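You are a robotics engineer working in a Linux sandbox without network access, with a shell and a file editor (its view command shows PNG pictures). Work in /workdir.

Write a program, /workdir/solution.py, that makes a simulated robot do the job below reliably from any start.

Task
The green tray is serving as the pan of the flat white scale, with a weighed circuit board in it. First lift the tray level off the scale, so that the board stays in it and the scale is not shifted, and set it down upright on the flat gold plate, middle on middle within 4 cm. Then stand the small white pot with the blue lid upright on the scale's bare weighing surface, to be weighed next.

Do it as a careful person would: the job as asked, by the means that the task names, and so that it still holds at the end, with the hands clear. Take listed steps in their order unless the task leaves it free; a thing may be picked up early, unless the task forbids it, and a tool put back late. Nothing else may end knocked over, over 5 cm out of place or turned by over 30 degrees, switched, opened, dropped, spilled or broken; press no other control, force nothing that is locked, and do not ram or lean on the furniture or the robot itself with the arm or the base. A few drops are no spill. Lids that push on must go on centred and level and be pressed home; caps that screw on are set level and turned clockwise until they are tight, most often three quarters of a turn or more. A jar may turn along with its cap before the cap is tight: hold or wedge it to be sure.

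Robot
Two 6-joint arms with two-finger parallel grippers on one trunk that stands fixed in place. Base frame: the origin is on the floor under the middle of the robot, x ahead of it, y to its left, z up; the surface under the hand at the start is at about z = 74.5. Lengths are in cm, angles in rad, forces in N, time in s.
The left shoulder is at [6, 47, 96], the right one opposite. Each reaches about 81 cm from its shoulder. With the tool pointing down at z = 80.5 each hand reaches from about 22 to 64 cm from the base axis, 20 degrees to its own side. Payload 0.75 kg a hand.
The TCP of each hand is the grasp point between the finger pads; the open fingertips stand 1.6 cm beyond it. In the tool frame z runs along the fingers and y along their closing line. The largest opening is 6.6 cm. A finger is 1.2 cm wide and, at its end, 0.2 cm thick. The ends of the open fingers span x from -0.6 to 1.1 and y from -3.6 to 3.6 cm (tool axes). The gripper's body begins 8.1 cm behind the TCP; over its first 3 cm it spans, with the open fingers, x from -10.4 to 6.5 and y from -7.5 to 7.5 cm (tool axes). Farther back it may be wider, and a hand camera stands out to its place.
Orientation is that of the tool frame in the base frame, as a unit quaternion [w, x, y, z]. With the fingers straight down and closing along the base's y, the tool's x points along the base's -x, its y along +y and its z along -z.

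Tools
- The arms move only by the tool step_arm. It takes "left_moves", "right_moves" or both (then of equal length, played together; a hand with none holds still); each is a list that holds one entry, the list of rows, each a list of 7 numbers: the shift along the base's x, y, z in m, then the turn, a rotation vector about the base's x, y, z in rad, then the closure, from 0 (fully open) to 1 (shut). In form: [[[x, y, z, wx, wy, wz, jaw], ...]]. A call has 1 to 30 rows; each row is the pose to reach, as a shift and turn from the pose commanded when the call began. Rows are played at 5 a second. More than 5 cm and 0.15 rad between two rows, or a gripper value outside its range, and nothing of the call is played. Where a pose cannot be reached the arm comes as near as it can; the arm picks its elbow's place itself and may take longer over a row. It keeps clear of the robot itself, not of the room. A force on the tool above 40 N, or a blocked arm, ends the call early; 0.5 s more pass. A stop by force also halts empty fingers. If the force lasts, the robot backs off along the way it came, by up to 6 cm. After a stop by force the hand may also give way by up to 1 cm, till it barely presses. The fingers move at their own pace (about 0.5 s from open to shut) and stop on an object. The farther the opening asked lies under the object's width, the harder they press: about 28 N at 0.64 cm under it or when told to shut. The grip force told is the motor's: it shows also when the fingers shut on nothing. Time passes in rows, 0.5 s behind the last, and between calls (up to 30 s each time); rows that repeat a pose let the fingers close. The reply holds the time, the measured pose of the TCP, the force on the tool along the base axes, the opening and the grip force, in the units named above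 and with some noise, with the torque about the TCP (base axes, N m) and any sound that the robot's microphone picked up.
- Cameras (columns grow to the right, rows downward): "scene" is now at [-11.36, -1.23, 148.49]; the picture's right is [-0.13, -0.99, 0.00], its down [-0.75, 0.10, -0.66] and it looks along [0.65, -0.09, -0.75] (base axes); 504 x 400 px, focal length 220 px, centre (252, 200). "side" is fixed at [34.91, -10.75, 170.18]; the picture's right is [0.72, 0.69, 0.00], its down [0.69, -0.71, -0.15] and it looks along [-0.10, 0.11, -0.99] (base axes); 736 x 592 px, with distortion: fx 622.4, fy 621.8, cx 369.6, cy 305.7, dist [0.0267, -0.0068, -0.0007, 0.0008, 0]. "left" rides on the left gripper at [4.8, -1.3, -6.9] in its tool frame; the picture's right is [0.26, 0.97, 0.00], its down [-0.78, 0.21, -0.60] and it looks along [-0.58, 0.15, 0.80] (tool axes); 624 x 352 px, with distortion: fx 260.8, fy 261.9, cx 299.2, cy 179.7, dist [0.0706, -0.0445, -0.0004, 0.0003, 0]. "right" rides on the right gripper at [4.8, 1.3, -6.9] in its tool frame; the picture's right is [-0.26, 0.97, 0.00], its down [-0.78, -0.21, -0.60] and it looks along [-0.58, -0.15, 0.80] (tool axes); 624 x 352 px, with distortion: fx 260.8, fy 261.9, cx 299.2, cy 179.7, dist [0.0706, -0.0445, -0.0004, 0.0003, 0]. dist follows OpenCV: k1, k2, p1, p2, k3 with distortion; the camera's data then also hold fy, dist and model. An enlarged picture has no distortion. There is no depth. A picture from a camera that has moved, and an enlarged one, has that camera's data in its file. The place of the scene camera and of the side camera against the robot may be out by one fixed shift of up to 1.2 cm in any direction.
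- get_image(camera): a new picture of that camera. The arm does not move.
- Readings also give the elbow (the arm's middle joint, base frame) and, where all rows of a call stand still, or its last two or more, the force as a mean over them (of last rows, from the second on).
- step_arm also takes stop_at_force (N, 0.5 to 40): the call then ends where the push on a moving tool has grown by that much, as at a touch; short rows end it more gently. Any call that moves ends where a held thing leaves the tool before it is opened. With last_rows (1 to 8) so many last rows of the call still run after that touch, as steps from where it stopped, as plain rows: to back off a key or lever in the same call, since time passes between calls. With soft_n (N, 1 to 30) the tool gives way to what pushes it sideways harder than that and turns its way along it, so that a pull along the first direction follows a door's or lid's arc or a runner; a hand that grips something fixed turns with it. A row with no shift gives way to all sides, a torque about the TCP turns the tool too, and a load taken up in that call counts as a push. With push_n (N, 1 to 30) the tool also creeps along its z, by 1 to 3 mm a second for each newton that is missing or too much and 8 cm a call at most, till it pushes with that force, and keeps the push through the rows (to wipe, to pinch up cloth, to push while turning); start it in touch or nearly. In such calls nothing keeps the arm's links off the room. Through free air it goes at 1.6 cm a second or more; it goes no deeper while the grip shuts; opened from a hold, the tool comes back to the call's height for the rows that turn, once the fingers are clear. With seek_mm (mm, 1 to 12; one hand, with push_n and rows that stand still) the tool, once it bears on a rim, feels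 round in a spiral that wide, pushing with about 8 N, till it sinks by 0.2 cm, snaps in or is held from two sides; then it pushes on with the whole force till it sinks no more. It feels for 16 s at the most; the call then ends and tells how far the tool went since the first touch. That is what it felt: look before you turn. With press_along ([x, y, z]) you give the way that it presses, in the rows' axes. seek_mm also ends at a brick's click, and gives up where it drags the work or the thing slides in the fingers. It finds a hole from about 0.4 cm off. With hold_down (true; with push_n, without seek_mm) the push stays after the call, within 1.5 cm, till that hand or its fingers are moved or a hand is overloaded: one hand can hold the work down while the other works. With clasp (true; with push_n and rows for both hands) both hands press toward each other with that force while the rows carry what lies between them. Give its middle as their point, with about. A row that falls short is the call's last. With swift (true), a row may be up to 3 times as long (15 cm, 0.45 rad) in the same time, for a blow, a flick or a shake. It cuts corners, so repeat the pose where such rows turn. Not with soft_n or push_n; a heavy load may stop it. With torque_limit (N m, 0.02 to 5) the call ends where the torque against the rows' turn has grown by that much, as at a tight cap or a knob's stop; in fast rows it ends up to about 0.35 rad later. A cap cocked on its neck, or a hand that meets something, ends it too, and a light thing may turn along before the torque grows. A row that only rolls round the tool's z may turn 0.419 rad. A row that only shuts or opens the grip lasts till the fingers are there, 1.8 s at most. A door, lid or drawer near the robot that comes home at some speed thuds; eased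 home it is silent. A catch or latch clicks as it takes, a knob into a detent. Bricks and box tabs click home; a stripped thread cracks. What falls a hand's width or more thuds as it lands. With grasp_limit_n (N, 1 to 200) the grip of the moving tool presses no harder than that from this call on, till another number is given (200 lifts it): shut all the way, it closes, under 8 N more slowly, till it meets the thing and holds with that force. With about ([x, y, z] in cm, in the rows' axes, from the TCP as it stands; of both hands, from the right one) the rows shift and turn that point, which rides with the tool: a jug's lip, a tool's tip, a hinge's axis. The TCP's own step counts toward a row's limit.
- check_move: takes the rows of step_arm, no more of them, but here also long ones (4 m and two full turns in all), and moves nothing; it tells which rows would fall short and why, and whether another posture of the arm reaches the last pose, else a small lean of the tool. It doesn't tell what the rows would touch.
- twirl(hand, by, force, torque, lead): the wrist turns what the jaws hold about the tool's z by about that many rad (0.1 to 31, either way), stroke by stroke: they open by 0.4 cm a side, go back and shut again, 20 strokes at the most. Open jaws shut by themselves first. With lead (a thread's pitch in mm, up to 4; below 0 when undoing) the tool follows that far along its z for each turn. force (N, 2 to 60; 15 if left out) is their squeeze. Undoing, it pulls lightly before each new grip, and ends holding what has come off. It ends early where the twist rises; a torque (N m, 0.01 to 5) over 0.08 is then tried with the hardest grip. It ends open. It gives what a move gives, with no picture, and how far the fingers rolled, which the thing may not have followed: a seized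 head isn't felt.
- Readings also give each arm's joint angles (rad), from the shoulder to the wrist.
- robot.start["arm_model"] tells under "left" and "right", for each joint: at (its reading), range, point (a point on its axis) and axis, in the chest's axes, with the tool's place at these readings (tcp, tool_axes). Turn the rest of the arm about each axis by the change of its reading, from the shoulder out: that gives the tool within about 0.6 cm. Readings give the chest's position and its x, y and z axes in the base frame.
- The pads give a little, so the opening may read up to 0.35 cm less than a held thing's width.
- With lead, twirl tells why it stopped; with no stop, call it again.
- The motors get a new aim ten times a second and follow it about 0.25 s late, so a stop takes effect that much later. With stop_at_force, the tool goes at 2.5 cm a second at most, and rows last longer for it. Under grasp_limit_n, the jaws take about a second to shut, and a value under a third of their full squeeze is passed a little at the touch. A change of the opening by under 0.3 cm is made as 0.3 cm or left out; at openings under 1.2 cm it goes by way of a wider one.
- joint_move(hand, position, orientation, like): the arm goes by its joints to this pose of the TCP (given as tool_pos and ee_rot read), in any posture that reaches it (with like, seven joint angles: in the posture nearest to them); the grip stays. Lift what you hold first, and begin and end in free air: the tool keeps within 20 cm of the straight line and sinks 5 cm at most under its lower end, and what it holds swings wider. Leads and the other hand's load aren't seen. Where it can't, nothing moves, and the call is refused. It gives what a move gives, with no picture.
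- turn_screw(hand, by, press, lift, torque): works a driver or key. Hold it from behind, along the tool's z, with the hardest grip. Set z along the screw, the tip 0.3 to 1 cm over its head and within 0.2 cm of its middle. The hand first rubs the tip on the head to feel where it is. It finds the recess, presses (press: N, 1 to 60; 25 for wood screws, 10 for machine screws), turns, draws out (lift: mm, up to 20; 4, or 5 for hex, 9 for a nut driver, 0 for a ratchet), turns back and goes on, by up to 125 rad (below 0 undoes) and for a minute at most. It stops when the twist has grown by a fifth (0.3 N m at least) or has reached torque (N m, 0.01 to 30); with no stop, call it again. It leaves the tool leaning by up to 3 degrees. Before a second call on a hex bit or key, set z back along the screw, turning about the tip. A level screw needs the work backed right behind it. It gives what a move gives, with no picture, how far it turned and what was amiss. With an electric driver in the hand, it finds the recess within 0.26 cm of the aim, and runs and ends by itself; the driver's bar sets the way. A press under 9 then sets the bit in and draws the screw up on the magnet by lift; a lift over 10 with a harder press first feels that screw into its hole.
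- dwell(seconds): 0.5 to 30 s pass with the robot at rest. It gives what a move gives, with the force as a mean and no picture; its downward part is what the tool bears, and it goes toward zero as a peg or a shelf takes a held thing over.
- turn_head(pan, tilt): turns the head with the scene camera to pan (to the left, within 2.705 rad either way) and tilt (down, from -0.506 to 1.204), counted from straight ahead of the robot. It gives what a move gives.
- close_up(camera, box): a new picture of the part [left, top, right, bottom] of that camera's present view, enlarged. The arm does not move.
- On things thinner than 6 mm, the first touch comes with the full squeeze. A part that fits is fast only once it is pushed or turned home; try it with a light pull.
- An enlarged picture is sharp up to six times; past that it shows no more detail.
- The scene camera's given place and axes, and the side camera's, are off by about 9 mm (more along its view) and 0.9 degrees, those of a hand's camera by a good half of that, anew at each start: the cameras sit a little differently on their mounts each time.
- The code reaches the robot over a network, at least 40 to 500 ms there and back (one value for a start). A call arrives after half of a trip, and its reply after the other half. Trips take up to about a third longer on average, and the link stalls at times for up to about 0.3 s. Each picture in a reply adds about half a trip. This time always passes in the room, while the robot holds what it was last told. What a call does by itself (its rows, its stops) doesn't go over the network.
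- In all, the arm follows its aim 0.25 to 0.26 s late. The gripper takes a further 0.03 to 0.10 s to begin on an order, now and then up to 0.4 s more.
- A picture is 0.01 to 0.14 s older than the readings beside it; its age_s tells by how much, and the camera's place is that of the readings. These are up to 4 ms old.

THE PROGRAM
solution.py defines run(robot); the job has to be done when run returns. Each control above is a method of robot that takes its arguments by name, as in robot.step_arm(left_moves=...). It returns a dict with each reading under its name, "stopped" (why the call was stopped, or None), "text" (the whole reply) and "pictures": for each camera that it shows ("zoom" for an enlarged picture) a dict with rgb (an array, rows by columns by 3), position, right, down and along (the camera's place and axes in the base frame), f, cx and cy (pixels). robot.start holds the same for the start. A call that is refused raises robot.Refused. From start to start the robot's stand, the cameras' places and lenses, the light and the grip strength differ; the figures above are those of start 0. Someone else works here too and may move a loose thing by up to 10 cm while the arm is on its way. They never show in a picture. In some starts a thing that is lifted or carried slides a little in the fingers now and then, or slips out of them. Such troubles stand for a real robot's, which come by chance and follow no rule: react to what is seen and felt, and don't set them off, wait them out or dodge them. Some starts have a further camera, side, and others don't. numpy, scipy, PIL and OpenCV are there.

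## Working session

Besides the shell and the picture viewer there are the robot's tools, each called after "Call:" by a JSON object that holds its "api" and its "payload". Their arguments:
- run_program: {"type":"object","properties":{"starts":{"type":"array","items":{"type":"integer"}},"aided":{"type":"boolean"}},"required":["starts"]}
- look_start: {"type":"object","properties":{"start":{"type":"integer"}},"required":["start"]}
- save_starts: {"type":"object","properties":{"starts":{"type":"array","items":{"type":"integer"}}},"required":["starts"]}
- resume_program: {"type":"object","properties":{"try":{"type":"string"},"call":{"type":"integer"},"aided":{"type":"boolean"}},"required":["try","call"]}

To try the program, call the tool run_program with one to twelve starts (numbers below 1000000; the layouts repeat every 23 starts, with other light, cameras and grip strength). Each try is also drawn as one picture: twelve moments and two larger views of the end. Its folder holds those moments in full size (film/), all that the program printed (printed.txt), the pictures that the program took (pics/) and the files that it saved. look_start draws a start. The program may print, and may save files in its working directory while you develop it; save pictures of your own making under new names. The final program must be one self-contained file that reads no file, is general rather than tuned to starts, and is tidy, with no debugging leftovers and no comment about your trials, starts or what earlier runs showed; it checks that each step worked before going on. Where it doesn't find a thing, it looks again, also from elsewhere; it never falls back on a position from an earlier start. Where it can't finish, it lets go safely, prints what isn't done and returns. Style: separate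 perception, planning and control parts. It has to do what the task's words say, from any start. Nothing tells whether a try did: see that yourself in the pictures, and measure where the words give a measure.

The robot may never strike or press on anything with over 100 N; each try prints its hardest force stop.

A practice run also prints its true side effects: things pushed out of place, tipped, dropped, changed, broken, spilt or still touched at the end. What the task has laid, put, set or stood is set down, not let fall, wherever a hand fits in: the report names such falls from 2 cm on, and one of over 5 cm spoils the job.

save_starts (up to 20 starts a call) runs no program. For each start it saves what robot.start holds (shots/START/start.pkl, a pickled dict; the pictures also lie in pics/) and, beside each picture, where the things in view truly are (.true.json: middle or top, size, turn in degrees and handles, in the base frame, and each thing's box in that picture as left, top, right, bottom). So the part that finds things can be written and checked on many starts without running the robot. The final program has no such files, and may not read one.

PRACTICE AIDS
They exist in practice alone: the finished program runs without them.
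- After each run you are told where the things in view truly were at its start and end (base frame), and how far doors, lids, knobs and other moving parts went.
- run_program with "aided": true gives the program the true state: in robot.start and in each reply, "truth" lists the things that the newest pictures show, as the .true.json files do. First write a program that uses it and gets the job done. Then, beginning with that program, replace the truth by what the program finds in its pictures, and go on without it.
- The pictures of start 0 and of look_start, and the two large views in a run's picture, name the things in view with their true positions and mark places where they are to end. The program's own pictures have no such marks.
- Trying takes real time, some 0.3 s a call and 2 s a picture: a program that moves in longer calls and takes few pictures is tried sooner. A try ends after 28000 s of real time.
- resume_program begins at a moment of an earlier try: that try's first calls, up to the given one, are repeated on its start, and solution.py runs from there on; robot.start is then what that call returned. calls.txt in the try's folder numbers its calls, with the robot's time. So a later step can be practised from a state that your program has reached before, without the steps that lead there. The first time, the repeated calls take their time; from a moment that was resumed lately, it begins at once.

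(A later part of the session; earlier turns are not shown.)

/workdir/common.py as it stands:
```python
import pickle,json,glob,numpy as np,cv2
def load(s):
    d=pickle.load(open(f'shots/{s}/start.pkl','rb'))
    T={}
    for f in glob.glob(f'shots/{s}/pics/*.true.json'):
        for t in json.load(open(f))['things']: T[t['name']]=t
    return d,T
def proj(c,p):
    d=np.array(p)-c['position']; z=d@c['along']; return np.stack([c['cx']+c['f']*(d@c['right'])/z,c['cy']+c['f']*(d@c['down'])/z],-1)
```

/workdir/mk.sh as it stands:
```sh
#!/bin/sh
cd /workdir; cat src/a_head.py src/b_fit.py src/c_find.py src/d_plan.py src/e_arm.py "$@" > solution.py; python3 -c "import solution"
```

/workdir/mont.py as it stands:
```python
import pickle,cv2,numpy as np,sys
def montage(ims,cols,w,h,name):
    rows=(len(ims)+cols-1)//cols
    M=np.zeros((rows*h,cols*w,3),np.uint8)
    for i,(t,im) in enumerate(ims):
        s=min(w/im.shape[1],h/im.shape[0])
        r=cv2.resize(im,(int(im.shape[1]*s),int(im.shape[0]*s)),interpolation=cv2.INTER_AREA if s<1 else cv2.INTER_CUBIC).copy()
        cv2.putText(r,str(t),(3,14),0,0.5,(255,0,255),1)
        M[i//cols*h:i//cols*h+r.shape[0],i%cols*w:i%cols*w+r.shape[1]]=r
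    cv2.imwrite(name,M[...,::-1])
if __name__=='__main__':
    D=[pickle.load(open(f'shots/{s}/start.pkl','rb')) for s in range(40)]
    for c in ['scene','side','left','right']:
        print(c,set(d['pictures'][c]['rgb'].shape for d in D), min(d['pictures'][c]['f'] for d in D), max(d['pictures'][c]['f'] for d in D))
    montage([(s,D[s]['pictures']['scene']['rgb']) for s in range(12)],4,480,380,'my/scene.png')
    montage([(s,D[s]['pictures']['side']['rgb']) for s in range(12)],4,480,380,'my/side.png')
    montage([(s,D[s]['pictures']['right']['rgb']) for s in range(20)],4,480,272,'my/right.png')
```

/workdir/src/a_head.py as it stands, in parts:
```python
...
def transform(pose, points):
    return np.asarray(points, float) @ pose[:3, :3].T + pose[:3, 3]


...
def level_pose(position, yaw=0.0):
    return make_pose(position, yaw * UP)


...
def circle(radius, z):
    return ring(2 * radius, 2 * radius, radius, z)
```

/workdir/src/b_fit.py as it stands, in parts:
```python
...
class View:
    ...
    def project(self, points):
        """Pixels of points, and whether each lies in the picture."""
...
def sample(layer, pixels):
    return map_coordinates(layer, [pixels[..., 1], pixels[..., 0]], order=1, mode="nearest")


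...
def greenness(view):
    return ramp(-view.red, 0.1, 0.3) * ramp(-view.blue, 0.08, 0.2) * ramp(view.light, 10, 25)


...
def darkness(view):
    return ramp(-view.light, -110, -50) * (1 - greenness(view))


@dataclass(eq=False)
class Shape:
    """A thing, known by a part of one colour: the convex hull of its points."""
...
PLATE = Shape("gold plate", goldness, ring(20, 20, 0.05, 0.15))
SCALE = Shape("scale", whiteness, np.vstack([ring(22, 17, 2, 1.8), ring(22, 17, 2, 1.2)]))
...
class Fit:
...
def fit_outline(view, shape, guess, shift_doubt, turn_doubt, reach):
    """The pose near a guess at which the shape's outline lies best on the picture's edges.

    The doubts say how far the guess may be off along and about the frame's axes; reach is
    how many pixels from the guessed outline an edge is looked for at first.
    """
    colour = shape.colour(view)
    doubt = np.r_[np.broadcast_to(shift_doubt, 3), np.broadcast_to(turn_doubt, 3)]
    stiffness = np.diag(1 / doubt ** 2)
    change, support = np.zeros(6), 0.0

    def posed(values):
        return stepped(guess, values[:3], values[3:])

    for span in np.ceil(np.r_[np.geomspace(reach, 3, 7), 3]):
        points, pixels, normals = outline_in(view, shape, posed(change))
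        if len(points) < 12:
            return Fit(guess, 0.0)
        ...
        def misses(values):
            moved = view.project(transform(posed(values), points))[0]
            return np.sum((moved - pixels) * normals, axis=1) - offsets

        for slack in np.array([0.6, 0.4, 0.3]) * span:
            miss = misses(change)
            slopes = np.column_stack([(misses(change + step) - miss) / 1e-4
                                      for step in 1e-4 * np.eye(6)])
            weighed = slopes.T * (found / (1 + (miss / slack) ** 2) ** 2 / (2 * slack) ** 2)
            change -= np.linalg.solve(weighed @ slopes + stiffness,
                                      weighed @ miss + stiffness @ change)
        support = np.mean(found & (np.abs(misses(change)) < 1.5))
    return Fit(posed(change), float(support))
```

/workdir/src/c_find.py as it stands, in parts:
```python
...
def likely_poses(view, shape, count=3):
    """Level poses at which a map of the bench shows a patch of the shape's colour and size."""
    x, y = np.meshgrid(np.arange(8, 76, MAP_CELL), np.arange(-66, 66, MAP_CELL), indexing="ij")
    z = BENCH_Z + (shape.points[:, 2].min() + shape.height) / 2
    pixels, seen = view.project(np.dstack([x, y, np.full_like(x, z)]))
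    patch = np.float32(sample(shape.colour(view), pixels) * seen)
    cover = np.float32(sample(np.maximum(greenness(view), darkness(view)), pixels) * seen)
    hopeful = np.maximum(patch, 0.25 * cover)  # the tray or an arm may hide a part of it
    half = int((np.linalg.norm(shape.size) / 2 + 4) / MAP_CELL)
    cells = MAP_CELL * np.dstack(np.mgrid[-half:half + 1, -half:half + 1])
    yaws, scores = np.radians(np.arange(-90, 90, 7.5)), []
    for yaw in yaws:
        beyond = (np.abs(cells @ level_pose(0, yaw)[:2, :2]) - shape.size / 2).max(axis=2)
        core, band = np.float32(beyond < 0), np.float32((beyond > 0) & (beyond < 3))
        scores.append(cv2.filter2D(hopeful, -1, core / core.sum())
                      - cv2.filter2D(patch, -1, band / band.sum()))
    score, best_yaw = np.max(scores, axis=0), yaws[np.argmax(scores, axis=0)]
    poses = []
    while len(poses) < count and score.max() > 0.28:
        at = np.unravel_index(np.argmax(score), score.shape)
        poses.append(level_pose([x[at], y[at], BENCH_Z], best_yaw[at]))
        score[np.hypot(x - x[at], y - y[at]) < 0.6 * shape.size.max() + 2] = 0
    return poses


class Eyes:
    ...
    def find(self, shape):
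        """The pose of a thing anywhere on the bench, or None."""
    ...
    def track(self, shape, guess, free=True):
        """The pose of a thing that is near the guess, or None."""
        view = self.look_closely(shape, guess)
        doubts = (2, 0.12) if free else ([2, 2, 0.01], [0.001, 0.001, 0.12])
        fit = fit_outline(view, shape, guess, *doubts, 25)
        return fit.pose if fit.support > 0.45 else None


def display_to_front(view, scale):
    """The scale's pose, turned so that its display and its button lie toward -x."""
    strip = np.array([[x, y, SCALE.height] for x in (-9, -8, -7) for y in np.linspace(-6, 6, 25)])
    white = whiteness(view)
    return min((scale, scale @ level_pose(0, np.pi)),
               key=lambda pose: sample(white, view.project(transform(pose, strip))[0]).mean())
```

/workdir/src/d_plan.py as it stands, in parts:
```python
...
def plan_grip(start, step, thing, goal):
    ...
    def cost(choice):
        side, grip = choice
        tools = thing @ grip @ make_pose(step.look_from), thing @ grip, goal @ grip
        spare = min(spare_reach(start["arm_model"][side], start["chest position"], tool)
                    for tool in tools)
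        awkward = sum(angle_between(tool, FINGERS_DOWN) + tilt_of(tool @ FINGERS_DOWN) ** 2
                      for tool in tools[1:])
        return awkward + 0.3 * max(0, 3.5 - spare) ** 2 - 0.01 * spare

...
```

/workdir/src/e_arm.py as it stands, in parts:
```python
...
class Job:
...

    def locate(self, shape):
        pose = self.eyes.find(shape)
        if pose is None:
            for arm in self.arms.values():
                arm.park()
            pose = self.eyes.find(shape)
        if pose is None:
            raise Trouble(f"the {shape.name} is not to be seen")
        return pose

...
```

```bash
cd /workdir && cut -c1-220 runs/007_start7/trace.txt | sed -n 1,110p | grep -v "fit gold"
```

```text
      get_image  TRUE tray [42.0, 10.0, 78.8] y-90 t0 z76.3 TRUE plate [37.0, -11.0, 74.8] y-90 t1 z74.3 TRUE pot [37.0, 28.0, 76.9] y-90 t0 z74.5 TRUE scale [40.0, 10.0, 75.4] y-90 t0 z74.5
        fit green tray zoom #3 [41.01  8.25 75.32] r[-0.1  0.8 -0.5] s0.97
  3.8 l by [-8.   5.5 -5.1] [-0. -0.  0.] -> [30.07, 33.88, 98.49] [ 0.5  0.7 -0.1] F[12. -7.  4.] w6.59 g0.1  
  5.2 r by [ 1.   2.5 -3. ] [ 6.  0. -1.] -> [36.07, -1.35, 93.86] [ 6.2  0.1 -0.6] F[4. 6. 6.] w6.59 g0.0  
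        fit green tray zoom #4 [41.01  8.25 75.31] r[-0.1  0.8 -0.5] s0.94
        fit fingers hand #5 [ 0.48  0.27 -0.38] r[ 0.1  0.1 -0.1] s0.83
        fit green tray hand #5 [42.21  9.67 75.81] r[-0.9  0.4 -1.8] s0.74
  8.2 r by [ 5.8  2.8 -9.8] [-1.  0. -1.] -> [41.58, 1.39, 83.36] [ 4.9  0.7 -1.6] F[-22. -28.  -1.] w3.39 g0.0  
        fit green tray zoom #6 [41.04  8.27 75.26] r[ 0.1  0.8 -0.4] s0.81
        fit green tray hand #7 [41.09  8.06 75.45] r[-0.   0.8 -0.1] s0.57
 11.1 r by [ 0.4  0.3 -3.7] [-0. -0.  0.] -> [42.1, 1.77, 79.77] [ 4.6  0.6 -1.5] F[-22. -28.   1.] w3.39 g0.0  
        fit green tray zoom #8 [41.02  8.26 75.29] r[-0.   0.8 -0.5] s0.79
 13.2 r by [0. 0. 0.] [0. 0. 0.] -> [42.13, 1.73, 79.78] [ 4.4  0.6 -1.5] F[-20. -26.   1.] w0.26 g21.1 grasp_limit_n=200   TRUE tray [42.0, 10.1, 78.8] y-90 t0 z76.3
        fit green tray zoom #9 [41.03  8.32 75.32] r[-0.1  0.8 -0.5] s0.78
 15.3 r by [0.  0.  1.8] [-0.  0.  0.] -> [41.93, 1.47, 80.16] [ 3.4  1.1 -1.5] F[ -7. -10.  -4.] w0.26 g21.5   TRUE tray [41.8, 9.8, 79.0] y-90 t1 z76.3
      close_up  TRUE tray [41.8, 9.8, 79.1] y-90 t1 z76.3
        fit green tray zoom #10 [40.83  7.99 75.53] r[-1.3  1.3 -0.5] s0.77
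 17.2 r by [0.2 0.3 1.4] [ 1. -0.  0.] -> [42.07, 1.67, 81.37] [ 4.   1.3 -1.5] F[-13. -18.  -4.] w0.26 g20.8   TRUE tray [42.0, 10.0, 80.1] y-90 t2 z77.2
        fit green tray zoom #11 [41.01  8.16 76.62] r[-2.3  1.4 -0.5] s0.75
 19.2 r by [0.  0.  0.2] [ 2. -0.  0.] -> [42.03, 1.54, 80.29] [ 5.   1.  -1.5] F[6. 6. 0.] w0.26 g21.2 stopped in row 2 (right hand): the force on the tool passed its limit at 40 N (the readings are from after the stop)
 20.6 r by [0. 0. 0.] [0. 0. 0.] -> [42.02, 1.54, 80.28] [ 5.   1.  -1.5] F[ 3.  2. -0.] w0.26 g21.1  stops so far:1, the hardest at 40 N  TRUE tray [41.9, 9.9, 79.1] y-90 t1 z76.4
 21.8 r by [-0.  -0.  -0.4] [0. 0. 0.] -> [42.07, 1.59, 80.16] [ 5.3  0.8 -1.5] F[ 8. 10.  1.] w0.26 g20.6  stops so far:1, the hardest at 40 N  TRUE tray [41.9, 9.9, 79.0] y-90 t1 z76.3
 23.1 r by [-0.  -0.  -0.4] [0. 0. 0.] -> [42.08, 1.64, 80.16] [ 5.4  0.7 -1.5] F[ -9. -12.   2.] w0.26 g21.6  stops so far:1, the hardest at 40 N  TRUE tray [42.0, 10.0, 79.0] y-90 t1 z76.3
 24.3 r by [-0.  -0.  -0.4] [0. 0. 0.] -> [42.17, 1.73, 80.04] [ 5.7  0.6 -1.4] F[2. 3. 4.] w0.26 g21.1  stops so far:1, the hardest at 40 N  TRUE tray [42.1, 10.1, 78.9] y-90 t1 z76.3
 25.6 r by [-0.  -0.  -0.4] [0. 0. 0.] -> [42.21, 1.79, 79.77] [ 6.   0.3 -1.5] F[8. 9. 5.] w0.26 g21.2  stops so far:1, the hardest at 40 N  TRUE tray [42.1, 10.2, 78.8] y-90 t0 z76.3
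 26.8 r by [-0.  -0.  -0.4] [0. 0. 0.] -> [42.26, 1.91, 79.74] [ 6.2  0.2 -1.5] F[17. 22. 11.] w0.26 g21.3  stops so far:1, the hardest at 40 N 
 28.0 r by [-0.  -0.  -0.4] [0. 0. 0.] -> [42.31, 1.97, 79.74] [ 6.5  0.  -1.5] F[ 4.  4. 11.] w0.26 g20.8  stops so far:1, the hardest at 40 N  TRUE tray [42.2, 10.3, 78.8] y-90 t0 z76.3
 29.2 r by [-0.  -0.  -0.4] [0. 0. 0.] -> [42.38, 2.08, 79.72] [ 6.9 -0.2 -1.5] F[11. 14. 14.] w0.26 g20.9  stops so far:1, the hardest at 40 N  TRUE tray [42.2, 10.4, 78.8] y-90 t0 z76.3
 30.4 r by [-0.  -0.  -0.4] [0. 0. 0.] -> [42.43, 2.17, 79.72] [ 7.1 -0.3 -1.5] F[10. 14. 15.] w0.26 g21.3  stops so far:1, the hardest at 40 N  TRUE tray [42.3, 10.5, 78.8] y-90 t0 z76.3
 31.6 r by [-0.  -0.  -0.4] [0. 0. 0.] -> [42.51, 2.3, 79.71] [ 7.5 -0.6 -1.5] F[14. 18. 19.] w0.26 g20.8  stops so far:1, the hardest at 40 N  TRUE tray [42.4, 10.7, 78.8] y-90 t0 z76.3
 32.7 r by [-0.  -0.  -0.4] [0. 0. 0.] -> [42.53, 2.33, 79.71] [ 7.6 -0.6 -1.5] F[ -8. -10.  19.] w0.26 g20.8  stops so far:1, the hardest at 40 N 
 33.9 r by [-0.  -0.  -0.4] [0. 0. 0.] -> [42.66, 2.49, 79.7] [ 8.1 -1.1 -1.4] F[13. 15. 23.] w0.26 g21.1  stops so far:1, the hardest at 40 N  TRUE tray [42.5, 10.9, 78.9] y-90 t1 z76.3
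 35.1 r by [0.  0.  0.7] [0. 0. 0.] -> [42.66, 2.46, 79.7] [ 8.1 -1.  -1.5] F[-14. -18.  15.] w0.26 g20.8  stops so far:1, the hardest at 40 N  TRUE tray [42.5, 10.8, 79.0] y-90 t1 z76.3
 36.7 r by [0. 0. 0.] [0. 0. 0.] -> [42.3, 1.96, 77.95] [ 6.7  0.2 -1.6] F[2. 4. 7.] w3.46 g0.0  stops so far:1, the hardest at 40 N  TRUE tray [42.5, 10.8, 78.8] y-90 t0 z76.3
 38.9 r by [ 0.1 -1.   7.4] [0. 0. 0.] -> [41.78, 0.44, 82.21] [ 3.9  2.4 -1.7] F[-3. -4. -7.] w3.46 g0.1  stops so far:1, the hardest at 40 N  TRUE tray [42.1, 10.2, 78.8] y-90 t0 z76.3
 40.5 r by [0.6 0.5 3.2] [ 3. -2. -0.] -> [42.63, 1.09, 85.83] [ 6.8  0.1 -1.6] F[17. 23. -1.] w3.46 g0.1  stops so far:1, the hardest at 40 N 
Looking again: the right arm was stopped: stopped in row 2 (right hand): the force on the tool passed its limit at 40 N (the readings are from after the stop); the commanded pose is now the measured one.
        fit green tray zoom #15 [41.12  8.49 75.3 ] r[-0.1  0.8 -0.8] s0.93
 44.4 r by [-5.4 -0.4  7.8] [-2.  0. -0.] -> [37.71, 1.26, 93.84] [ 5.5 -0.5 -1.3] F[19. 27.  3.] w6.59 g0.1  stops so far:1, the hardest at 40 N 
        fit green tray zoom #16 [41.1   8.47 75.32] r[-0.1  0.8 -0.8] s0.96
        fit green tray hand #17 [40.97  8.54 75.22] r[ 0.2  1.1 -0.8] s0.75
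 47.2 r by [ 4.3  0.2 -9.8] [-0.  1. -0.] -> [41.48, 0.93, 86.02] [ 5.7  0.  -1.7] F[-19. -25.  -1.] w3.39 g0.1  stops so far:1, the hardest at 40 N 
 48.4 r by [ 0.6  0.6 -2. ] [-1.  1.  0.] -> [42.14, 1.56, 83.95] [ 5.4  0.6 -1.8] F[-20. -24.   0.] w3.39 g0.1  stops so far:1, the hardest at 40 N 
        fit green tray zoom #18 [41.13  8.49 75.28] r[-0.1  0.7 -0.8] s0.90
        fit green tray hand #19 [41.18  8.5  75.4 ] r[-0.   0.7 -0.8] s0.56
 51.5 r by [-0.1  0.4 -4.3] [-0.  0.  0.] -> [42.42, 1.99, 80.23] [ 5.8  0.3 -2.1] F[6. 6. 4.] w3.39 g0.1  stops so far:1, the hardest at 40 N 
 52.7 r by [-0.4 -0.1 -0.6] [-1.  0.  0.] -> [41.93, 1.87, 79.21] [ 4.9  0.9 -1.7] F[ 9. 12.  3.] w3.39 g0.0  stops so far:1, the hardest at 40 N 
 53.8 r by [0.1 0.1 0.5] [ 0. -0. -0.] -> [41.82, 1.76, 79.26] [ 4.5  1.3 -1.7] F[-19. -24.  -0.] w3.39 g0.1  stops so far:1, the hardest at 40 N 
        fit green tray zoom #20 [41.15  8.5  75.26] r[ 0.   0.7 -0.8] s0.78
 55.9 r by [0. 0. 0.] [0. 0. 0.] -> [41.89, 1.81, 79.28] [ 4.6  1.  -1.7] F[13. 15.  2.] w0.26 g21.5 grasp_limit_n=200  stops so far:1, the hardest at 40 N  TRUE tray [42.1, 10.1, 78.8] y-90 t0 z76.3
        fit green tray zoom #21 [41.14  8.35 75.28] r[ 0.1  0.7 -0.7] s0.77
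 58.0 r by [0.  0.  1.8] [-0.  0.  0.] -> [41.76, 1.63, 80.37] [ 3.8  1.6 -1.6] F[-16. -22.  -3.] w0.26 g20.9  stops so far:1, the hardest at 40 N  TRUE tray [42.0, 9.9, 79.5] y-90 t2 z76.6
        fit green tray zoom #22 [40.97  8.07 76.06] r[-2.5  1.1 -0.7] s0.74
 59.9 r by [0.2 0.1 0.7] [ 2. -0. -0.] -> [41.61, 1.58, 79.67] [ 4.7  2.3 -1.6] F[8. 9. 0.] w0.26 g21.3 stopped in row 2 (right hand): the force on the tool passed its limit at 40 N (the readings are from after the stop)
 61.3 r by [0. 0. 0.] [0. 0. 0.] -> [41.61, 1.58, 79.65] [ 4.7  2.3 -1.6] F[4. 4. 0.] w0.26 g21.2  stops so far:2, the hardest at 40 N  TRUE tray [41.8, 9.9, 79.0] y-90 t1 z76.3
 62.5 r by [-0.  -0.  -0.4] [0. 0. 0.] -> [41.67, 1.66, 79.6] [ 4.9  2.1 -1.7] F[-6. -8.  0.] w0.26 g21.2  stops so far:2, the hardest at 40 N  TRUE tray [41.9, 9.9, 79.0] y-90 t1 z76.3
 63.6 r by [-0.  -0.  -0.4] [0. 0. 0.] -> [41.71, 1.7, 79.48] [ 5.2  1.9 -1.7] F[ 8. 11.  2.] w0.26 g21.3  stops so far:2, the hardest at 40 N  TRUE tray [41.9, 10.0, 78.9] y-90 t1 z76.3
 64.8 r by [-0.  -0.  -0.4] [0. 0. 0.] -> [41.69, 1.68, 79.27] [ 5.2  1.9 -1.7] F[-12. -18.   2.] w0.26 g20.5  stops so far:2, the hardest at 40 N  TRUE tray [41.9, 10.0, 78.8] y-90 t0 z76.3
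 66.0 r by [-0.  -0.  -0.4] [0. 0. 0.] -> [41.68, 1.75, 79.29] [ 5.4  1.9 -1.6] F[ -8. -10.   5.] w0.26 g21.4  stops so far:2, the hardest at 40 N 
 67.2 r by [-0.  -0.  -0.4] [0. 0. 0.] -> [41.81, 1.88, 79.27] [ 5.7  1.6 -1.6] F[-18. -24.   9.] w0.26 g21.0  stops so far:2, the hardest at 40 N  TRUE tray [42.0, 10.2, 78.8] y-90 t0 z76.3
 68.4 r by [-0.  -0.  -0.4] [0. 0. 0.] -> [41.95, 2.05, 79.23] [ 6.2  1.3 -1.6] F[ 6.  8. 12.] w0.26 g21.1  stops so far:2, the hardest at 40 N  TRUE tray [42.1, 10.4, 78.8] y-90 t0 z76.3
 69.6 r by [-0.  -0.  -0.4] [0. 0. 0.] -> [42.01, 2.14, 79.24] [ 6.5  1.1 -1.6] F[ 8.  8. 15.] w0.26 g20.7  stops so far:2, the hardest at 40 N  TRUE tray [42.2, 10.5, 78.8] y-90 t0 z76.3
 70.8 r by [-0.  -0.  -0.4] [0. 0. 0.] -> [42.08, 2.24, 79.24] [ 6.8  0.9 -1.6] F[11. 13. 17.] w0.26 g20.6  stops so far:2, the hardest at 40 N  TRUE tray [42.3, 10.6, 78.8] y-90 t0 z76.3
 72.0 r by [-0.  -0.  -0.4] [0. 0. 0.] -> [42.17, 2.37, 79.23] [ 7.2  0.7 -1.6] F[13. 15. 20.] w0.26 g21.3  stops so far:2, the hardest at 40 N  TRUE tray [42.3, 10.7, 78.8] y-90 t0 z76.3
 73.1 r by [-0.  -0.  -0.4] [0. 0. 0.] -> [42.24, 2.45, 79.23] [ 7.5  0.3 -1.6] F[13. 17. 21.] w0.26 g20.6  stops so far:2, the hardest at 40 N  TRUE tray [42.4, 10.8, 78.8] y-90 t0 z76.3
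 74.3 r by [0.  0.  0.7] [0. 0. 0.] -> [42.24, 2.44, 79.24] [ 7.6  0.3 -1.6] F[14. 17. 16.] w0.26 g21.0  stops so far:2, the hardest at 40 N  TRUE tray [42.4, 10.8, 78.9] y-90 t1 z76.3
 76.3 r by [0. 0. 0.] [0. 0. 0.] -> [42.24, 2.42, 79.24] [ 7.5  0.3 -1.6] F[11. 13.  1.] w3.46 g0.0  right hand out of reach, approached as far as the arm can:row 1 (row 1: the arm is stretched; short by 0.0 cm and 0.052
 78.6 r by [ 0.  -1.   7.4] [0. 0. 0.] -> [41.52, 0.53, 82.38] [ 6.9  1.  -1.8] F[18. 25. -5.] w3.46 g0.0  stops so far:2, the hardest at 40 N  TRUE tray [41.9, 10.0, 78.8] y-91 t0 z76.3
 80.3 r by [0.8 0.8 4.3] [ 1. -1.  0.] -> [42.54, 1.71, 88.78] [ 8.5 -0.3 -1.3] F[-22. -27.  -4.] w3.46 g0.0  stops so far:2, the hardest at 40 N 
Looking again: the right arm was stopped: stopped in row 2 (right hand): the force on the tool passed its limit at 40 N (the readings are from after the stop); the commanded pose is now the measured one.
        fit green tray zoom #26 [40.92  8.31 75.31] r[-0.   0.8 -1.1] s0.96
 84.0 r by [-5.6 -1.2  4.9] [-3.  1. -1.] -> [36.98, 0.7, 91.94] [ 4.2  1.3 -2.2] F[18. 27.  1.] w6.59 g0.0  stops so far:2, the hardest at 40 N 
        fit green tray zoom #27 [40.92  8.31 75.32] r[ 0.   0.8 -1.1] s0.93
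        fit green tray hand #28 [40.87  8.33 75.22] r[-0.   1.  -1.1] s0.71
 86.7 r by [ 4.9  0.6 -7.9] [ 1. -0.  0.] -> [41.45, 1.0, 85.76] [ 5.7  0.  -1.8] F[-19. -24.  -2.] w3.39 g0.0  stops so far:2, the hardest at 40 N 
 87.8 r by [ 0.4  0.3 -1.7] [-1.  1. -0.] -> [41.96, 1.37, 84.0] [ 5.7  0.8 -2.3] F[-23. -27.  -1.] w3.39 g0.2  stops so far:2, the hardest at 40 N 
        fit green tray zoom #29 [40.94  8.32 75.3 ] r[-0.   0.8 -1.1] s0.90
        fit green tray hand #30 [40.96  8.31 75.37] r[-0.   0.8 -1.1] s0.56
 90.9 r by [-0.1  0.4 -4.3] [-1.  0.  0.] -> [42.0, 1.45, 79.85] [ 4.8  1.3 -2.2] F[-19. -26.   3.] w3.39 g0.1  stops so far:2, the hardest at 40 N 
 92.3 r by [-0.2  0.3 -0.2] [ 0. -0.  0.] -> [42.01, 2.02, 79.63] [ 5.6  0.5 -2.2] F[6. 7. 4.] w3.39 g0.0  stops so far:2, the hardest at 40 N 
        fit green tray zoom #31 [40.94  8.32 75.3 ] r[-0.   0.8 -1.1] s0.79
 94.4 r by [0. 0. 0.] [0. 0. 0.] -> [42.02, 2.01, 79.52] [ 5.5  0.3 -2.2] F[5. 5. 4.] w0.26 g21.1 grasp_limit_n=200  stops so far:2, the hardest at 40 N  TRUE tray [41.9, 10.3, 78.8] y-91 t0 z76.3
        fit green tray zoom #32 [40.99  8.6  75.26] r[-0.   0.7 -1.2] s0.76
 96.5 r by [0.  0.  1.9] [-0.  0.  0.] -> [41.96, 1.93, 81.12] [ 4.9  0.7 -2.1] F[-22. -28.  -2.] w0.26 g21.0  stops so far:2, the hardest at 40 N  TRUE tray [41.9, 10.3, 80.2] y-91 t2 z77.4
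        fit green tray zoom #33 [40.93  8.49 76.66] r[-1.5  1.1 -1.1] s0.76
 99.0 r by [-0.4 -3.  -0. ] [ 1. -0.  0.] -> [41.22, -1.23, 79.54] [ 4.8  1.7 -1.8] F[20. 25. -6.] w0.26 g21.3  stops so far:2, the hardest at 40 N  TRUE tray [41.1, 7.0, 78.8] y-91 t0 z76.3
        fit green tray zoom #35 [40.06  5.28 75.32] r[-0.1  0.8 -1. ] s0.75
102.1 r by [-1.  -7.9  1.5] [-0.  0.  0.] -> [40.43, -9.23, 81.33] [ 4.9  1.9 -1.7] F[16. 16. -7.] w0.26 g20.9  stops so far:2, the hardest at 40 N  TRUE tray [40.2, -1.0, 80.4] y-90 t2 z77.6
        fit green tray zoom #37 [39.17 -2.78 76.93] r[-1.5  1.  -0.7] s0.79
105.2 r by [-1.1 -8.  -0.3] [ 1. -0.  0.] -> [39.1, -16.97, 81.51] [ 6.8  2.3 -1.4] F[14. 12. -6.] w0.26 g22.0  stops so far:2, the hardest at 40 N  TRUE tray [38.8, -8.7, 80.8] y-90 t0 z78.2
        fit green tray zoom #39 [ 37.66 -10.49  77.37] r[-0.2  1.3 -0.6] s0.82
      close_up  TRUE tray [38.8, -8.8, 80.8] y-90 t0 z78.2
109.1 r by [ 0.1 -2.3 -0.5] [-0. -0.  0.] -> [39.09, -19.17, 81.19] [ 6.9  1.7 -1.6] F[14. 11. -7.] w0.26 g21.0  stops so far:2, the hardest at 40 N  TRUE tray [38.9, -10.9, 80.4] y-90 t0 z77.9
        fit green tray zoom #44 [ 37.76 -12.71  77.03] r[-0.3  0.7 -1. ] s0.82
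      close_up  TRUE tray [38.9, -11.0, 80.4] y-90 t0 z77.9
111.8 r by [ 0.1 -0.1 -2.4] [0. 0. 0.] -> [39.56, -18.97, 80.41] [ 8.4  0.3 -0.8] F[2. 2. 4.] w0.26 g20.7  stops so far:2, the hardest at 40 N  TRUE tray [39.3, -10.7, 79.9] y-90 t2 z76.9
        fit green tray zoom #46 [ 38.17 -12.41  76.46] r[ 1.4 -0.7 -0.2] s0.83
113.9 r by [-0.4 -0.3 -1.6] [-2.  2. -0.] -> [39.1, -19.47, 78.71] [ 6.9  2.1 -1.5] F[-1. -0.  4.] w0.26 g21.6  stops so far:2, the hardest at 40 N  TRUE tray [38.9, -11.2, 77.9] y-90 t0 z75.4
        fit green tray zoom #47 [ 37.67 -13.02  74.52] r[-0.5  1.  -0.6] s0.81
115.6 r by [-0.  -0.  -0.4] [0. 0. 0.] -> [39.12, -19.49, 78.34] [ 6.8  2.2 -1.4] F[ 1. -0.  4.] w0.26 g21.2  stops so far:2, the hardest at 40 N  TRUE tray [38.9, -11.3, 77.6] y-90 t0 z75.0
```

```bash
cd /workdir && python3 - <<'E'
from common import *
import numpy as np
np.set_printoptions(precision=2,suppress=True)
d,T=load(7)
m=d['arm_model']['right']
for k in m: print(k, np.array(m[k]).round(2).tolist())
E
grep -n "fit gold" runs/007_start10/trace.txt | sed -n '1,12p'; grep -n "fit gold" runs/007_start12/trace.txt | tail -3;  grep -c . runs/007_start*/trace.txt; for s in 6 11 14; do echo == $s; grep -n "pot local\|Looking\|fit scale zoom.*s1.00\|fit pot zoom" runs/007_start$s/trace.txt | cut -c1-120| head -24; done
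```

```text
at [0.98, 0.63, 0.0, 0.97, -0.0, 1.56, 0.98]
range [[-3.05, 3.05], [-1.82, 1.22], [0.0, 0.0], [0.03, 3.11], [-3.05, 3.05], [-1.83, 2.2], [-3.05, 3.05]]
point [[6.0, -47.0, -4.81], [6.0, -47.0, 0.0], [6.0, -47.0, 0.0], [18.54, -28.39, 20.78], [29.71, -11.81, 20.21], [35.3, -3.52, 19.93], [35.2, -3.67, 9.46]]
axis [[0.0, 0.0, 1.0], [-0.83, 0.56, 0.0], [0.0, 0.0, 0.0], [-0.83, 0.56, 0.0], [0.56, 0.83, -0.03], [-0.83, 0.56, -0.0], [-0.01, -0.01, -1.0]]
2:        fit gold plate zoom #1 [ 34.38 -16.92  73.73] r[ 0.3  0.2 -1.2] s0.92
25:        fit gold plate zoom #13 [ 34.37 -16.92  73.73] r[ 0.3  0.2 -1.2] s0.88
29:        fit gold plate zoom #15 [ 34.37 -16.92  73.73] r[ 0.3  0.2 -1.2] s0.71
32:        fit gold plate zoom #17 [ 34.37 -16.92  73.73] r[ 0.3  0.2 -1.2] s0.56
35:        fit gold plate zoom #19 [ 34.37 -16.92  73.73] r[ 0.3  0.2 -1.2] s0.42
36:        fit gold plate zoom #21 [ 28.73 -16.77  73.96] r[ 1.  -0.1 -1.1] s0.26
39:        fit gold plate zoom #23 [ 34.37 -16.92  73.73] r[ 0.3  0.2 -1.2] s0.52
52:        fit gold plate zoom #27 [ 32.31 -16.86  73.92] r[ 0.6 -0.6 -1.1] s0.37
53:        fit gold plate zoom #28 [ 17.11 -16.63  73.78] r[ 0.3  0.2 -0.7] s0.25
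54:        fit gold plate zoom #30 [ 32.32 -16.86  73.89] r[ 0.6 -0.5 -1.1] s0.37
55:        fit gold plate zoom #31 [ 17.12 -16.63  73.75] r[ 0.3  0.2 -0.8] s0.25
57:        fit gold plate zoom #33 [ 32.32 -16.86  73.89] r[ 0.6 -0.5 -1.1] s0.37
36:        fit gold plate zoom #21 [19.48 -9.37 74.48] r[ 0.8  0.3 -0. ] s0.20
39:        fit gold plate zoom #23 [ 33.64 -15.58  75.6 ] r[ 0.7  0.1 -0.1] s0.52
52:        fit gold plate zoom #27 [ 33.63 -15.57  75.62] r[ 0.7  0.1 -0.1] s0.51
runs/007_start10/trace.txt:82
runs/007_start11/trace.txt:244
runs/007_start12/trace.txt:94
runs/007_start13/trace.txt:80
runs/007_start14/trace.txt:160
runs/007_start6/trace.txt:249
runs/007_start7/trace.txt:164
runs/007_start9/trace.txt:99
== 6
52:        fit scale zoom #31 [40.08  4.8  75.95] r[-0.2  0.1  0.3] s1.00
53:        fit pot zoom #33 [37.16 22.9  75.84] r[  0.4  -1.5 -27.3] s1.00
54:pot local [-2.82 18.11 -0.06] 0.028013365884169437
56:        fit pot zoom #34 [37.08 22.87 75.91] r[-0.1 -1.2  1.7] s1.00
71:        fit scale zoom #42 [40.07  4.8  75.95] r[-0.2  0.1  0.3] s1.00
74:        fit scale zoom #44 [40.07  4.8  75.95] r[-0.2  0.1  0.3] s1.00
92:        fit scale zoom #51 [40.08  4.8  75.95] r[-0.2  0.1  0.3] s1.00
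93:        fit pot zoom #53 [42.45  4.69 77.63] r[  0.8  -1.8 -82.4] s1.00
94:pot local [-2.36  0.13  1.69] 0.031380906293549504
96:        fit pot zoom #54 [42.25  4.67 77.8 ] r[   1.4   -1.  -179.9] s1.00
106:Looking again: the fingers did not get round the pot.
108:        fit pot zoom #61 [42.44  4.69 77.63] r[  0.7  -1.7 -82.4] s1.00
109:pot local [-2.35  0.13  1.69] 0.02957211974340609
111:        fit pot zoom #62 [42.24  4.68 77.81] r[   1.4   -0.9 -179.9] s1.00
146:        fit scale zoom #75 [40.08  4.8  75.95] r[-0.2  0.1  0.3] s1.00
147:        fit pot zoom #77 [38.38  4.06 77.62] r[  0.9  -1.8 -83. ] s1.00
148:pot local [-1.7  -0.74  1.67] 0.03325046656151116
150:        fit pot zoom #78 [38.25  4.05 77.74] r[-0.6 -1.3 -0.3] s1.00
177:        fit scale zoom #90 [40.08  4.8  75.94] r[-0.2  0.1  0.3] s1.00
178:        fit pot zoom #92 [42.27  4.47 77.63] r[  1.   -1.4 -82.7] s1.00
179:pot local [-2.19  0.36  1.69] 0.02875854485874214
181:        fit pot zoom #93 [42.12  4.44 77.77] r[ -1.8   0.7 179.9] s1.00
217:        fit scale zoom #106 [40.08  4.8  75.95] r[-0.2  0.1  0.3] s1.00
218:        fit pot zoom #108 [38.77  3.99 77.63] r[  1.2  -1.7 -82.9] s1.00
== 11
58:        fit scale zoom #33 [35.73  5.16 75.63] r[-0.4  0.5  0.3] s1.00
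59:        fit pot zoom #35 [32.88 23.31 75.41] r[  0.8  -1.  -62.3] s1.00
60:pot local [-2.76 18.17 -0.12] 0.03162047135657257
62:        fit pot zoom #36 [32.8  23.25 75.49] r[-0.3 -0.9 -1.1] s1.00
78:        fit scale zoom #44 [35.72  5.16 75.63] r[-0.4  0.5  0.2] s1.00
81:        fit scale zoom #46 [35.72  5.16 75.63] r[-0.4  0.5  0.2] s1.00
100:        fit scale zoom #53 [35.73  5.16 75.62] r[-0.4  0.5  0.3] s1.00
101:        fit pot zoom #55 [37.81  4.85 77.2 ] r[ -0.   -1.5 -42.7] s1.00
102:pot local [-2.07  0.32  1.59] 0.033339179124285606
104:        fit pot zoom #56 [37.71  4.87 77.29] r[ -1.5   0.6 179.8] s1.00
135:        fit scale zoom #69 [35.73  5.16 75.62] r[-0.4  0.5  0.3] s1.00
136:        fit pot zoom #71 [34.28  4.97 77.24] r[  0.3  -1.3 -74.5] s1.00
137:pot local [-1.47 -0.19  1.61] 0.029934240534413892
139:        fit pot zoom #72 [34.15  4.95 77.37] r[-0.7 -0.7  0.5] s1.00
173:        fit scale zoom #85 [35.73  5.16 75.63] r[-0.4  0.5  0.3] s1.00
174:        fit pot zoom #87 [37.79  5.   77.18] r[ -0.1  -1.3 -29.1] s1.00
175:pot local [-2.05  0.18  1.57] 0.031250276495914324
177:        fit pot zoom #88 [37.68  4.99 77.29] r[ -1.4   0.5 179.8] s1.00
207:        fit scale zoom #101 [35.73  5.16 75.62] r[-0.4  0.5  0.3] s1.00
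208:        fit pot zoom #103 [33.44  5.38 77.23] r[  0.3  -1.3 -60.4] s1.00
209:pot local [-2.3   0.23  1.58] 0.03125000717303572
211:        fit pot zoom #104 [33.33  5.36 77.34] r[-0.6 -0.7  0.4] s1.00
241:        fit scale zoom #117 [35.73  5.16 75.63] r[-0.4  0.6  0.3] s1.00
242:        fit pot zoom #119 [37.66  5.04 77.17] r[  0.7  -1.4 -74.7] s1.00
== 14
56:        fit scale zoom #31 [36.21  6.3  74.16] r[0.5 0.4 0.1] s1.00
57:        fit pot zoom #33 [33.37 24.43 74.23] r[  1.   -0.7 -37.6] s1.00
58:pot local [-2.79 18.14 -0.12] 0.023977842593221332
60:        fit pot zoom #34 [33.39 24.44 74.2 ] r[ 0.7 -0.9 -0.9] s1.00
77:        fit scale zoom #42 [36.21  6.3  74.16] r[0.5 0.4 0.1] s1.00
81:        fit scale zoom #44 [36.21  6.3  74.16] r[0.5 0.4 0.2] s1.00
98:        fit scale zoom #51 [36.21  6.3  74.16] r[0.5 0.4 0.2] s1.00
99:        fit pot zoom #53 [38.45  5.76 75.67] r[  0.7  -1.1 -41.4] s1.00
100:pot local [-2.23  0.52  1.53] 0.0287966885779558
102:        fit pot zoom #54 [38.38  5.76 75.73] r[ -1.6  -0.5 179.8] s1.00
125:        fit scale zoom #65 [36.21  6.3  74.16] r[0.5 0.4 0.2] s1.00
126:        fit pot zoom #67 [35.5   6.74 75.62] r[  1.6  -0.5 -94.7] s1.00
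127:pot local [-0.71  0.46  1.45] 0.030017929125077777
129:        fit pot zoom #68 [35.34  6.71 75.78] r[ 0.4 -0.7  1.1] s1.00
157:        fit scale zoom #80 [36.21  6.3  74.16] r[0.5 0.4 0.2] s1.00
158:        fit pot zoom #82 [38.08  6.23 75.72] r[  0.8  -0.8 -49.9] s1.00
159:pot local [ 1.86 -0.06  1.58] 0.024828911577586592Traceback (most recent call last):
  File "<stdin>", line 6, in <module>
numpy._core._exceptions._UFuncOutputCastingError: Cannot cast ufunc 'multiply' output from dtype('float64') to dtype('bool') with casting rule 'same_kind'
```

```bash
cd /workdir && cat > lg.py <<'E'
import sys,pickle,cv2,numpy as np
from mont import montage
def pics(run):
    L=pickle.load(open(f'runs/{run}/log.pkl','rb'))
    return [list(r['pictures'].values())[0] for n,k,r in L]
if __name__=='__main__':
    ims=[]
    for a in sys.argv[3:]:
        run,idx=a.split(':'); P=pics(run)
        for i in idx.split(','): ims.append((f'{run}#{i}',np.asarray(P[int(i)]['rgb'])))
    cols=int(sys.argv[2])
    w=max(i.shape[1] for _,i in ims);h=max(i.shape[0] for _,i in ims)
    s=min(1,1900/(cols*w))
    montage(ims,cols,int(w*s),int(h*s),sys.argv[1])
E
python3 lg.py my/m1.png 3 007_start6:31,51 007_start11:33 007_start14:51 007_start10:26,27
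```

```text
(no output)
```

View /workdir/my/m1.png

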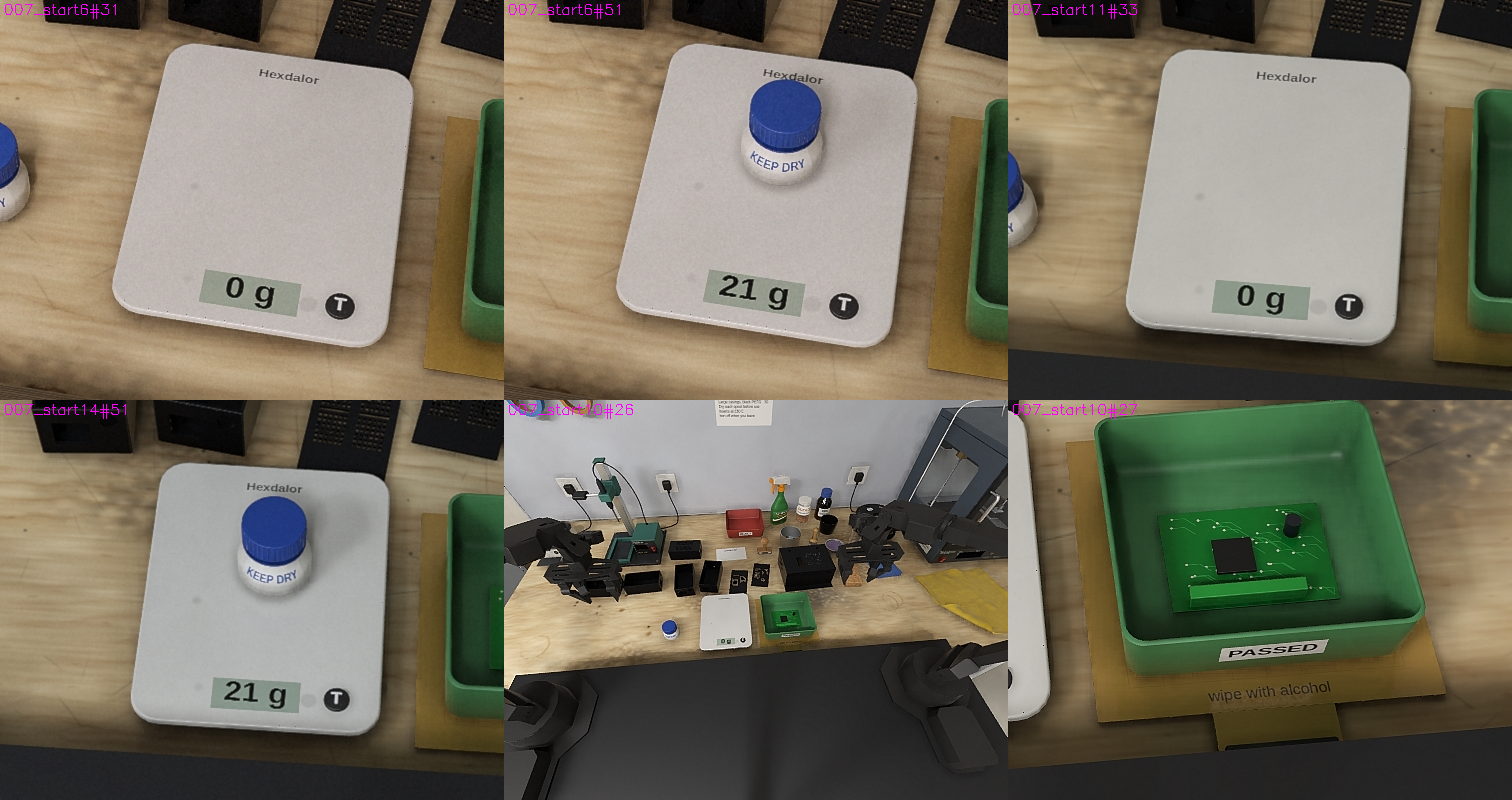

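```bash
cd /workdir && python3 - <<'E'
p='src/c_find.py'; s=open(p).read()
i=s.index('def display_to_front')
s=s[:i]+'''def display_to_front(view, scale):
    """The scale's pose, turned so that its display and its black button lie toward -x."""
    button = circle(0.8, SCALE.height) + [-8.6, -5.5, 0]
    return min((scale, scale @ level_pose(0, np.pi)),
               key=lambda pose: sample(view.light, view.project(transform(pose, button))[0]).mean())


'''
open(p,'w').write(s)
p='src/b_fit.py'; s=open(p).read()
s=s.replace('''        support = np.mean(found & (np.abs(misses(change)) < 1.5))
    return Fit(posed(change), float(support))''','''    on_edge = found & (np.abs(misses(change)) < 1.5)
    hidden = (sample(cover(view) - colour, pixels - 4 * normals) > 0.5) & ~on_edge
    return Fit(posed(change), on_edge.mean() / max(1 - hidden.mean(), 0.6))''')
s=s.replace("change, support = np.zeros(6), 0.0","change = np.zeros(6)")
s=s.replace('''@dataclass(eq=False)
class Shape''','''def cover(view):
    """Where an arm or the tray may hide something."""
    return np.maximum(greenness(view), darkness(view))


@dataclass(eq=False)
class Shape''')
open(p,'w').write(s)
p='src/c_find.py'; s=open(p).read()
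s=s.replace('''    cover = np.float32(sample(np.maximum(greenness(view), darkness(view)), pixels) * seen)
    hopeful = np.maximum(patch, 0.25 * cover)  # the tray or an arm may hide a part of it
''','''    hopeful = np.maximum(patch, np.float32(0.25 * sample(cover(view), pixels) * seen))
''')
open(p,'w').write(s)
p='src/d_plan.py'; s=open(p).read()
s=s.replace("0.3 * max(0, 3.5 - spare) ** 2","0.1 * max(0, 9 - spare) ** 2")
open(p,'w').write(s)
p='src/e_arm.py'; s=open(p).read()
s=s.replace('''    def locate(self, shape):
        pose = self.eyes.find(shape)
''','''        self.known = {}

    def locate(self, shape):
        pose = self.eyes.track(shape, self.known[shape], free=False) if shape in self.known else None
        if pose is None:
            pose = self.eyes.find(shape)
        if pose is not None and shape in (PLATE, SCALE):
            self.known[shape] = pose
''')
open(p,'w').write(s)
E
./mk.sh src/dbg.py
```

```text
(no output)
```

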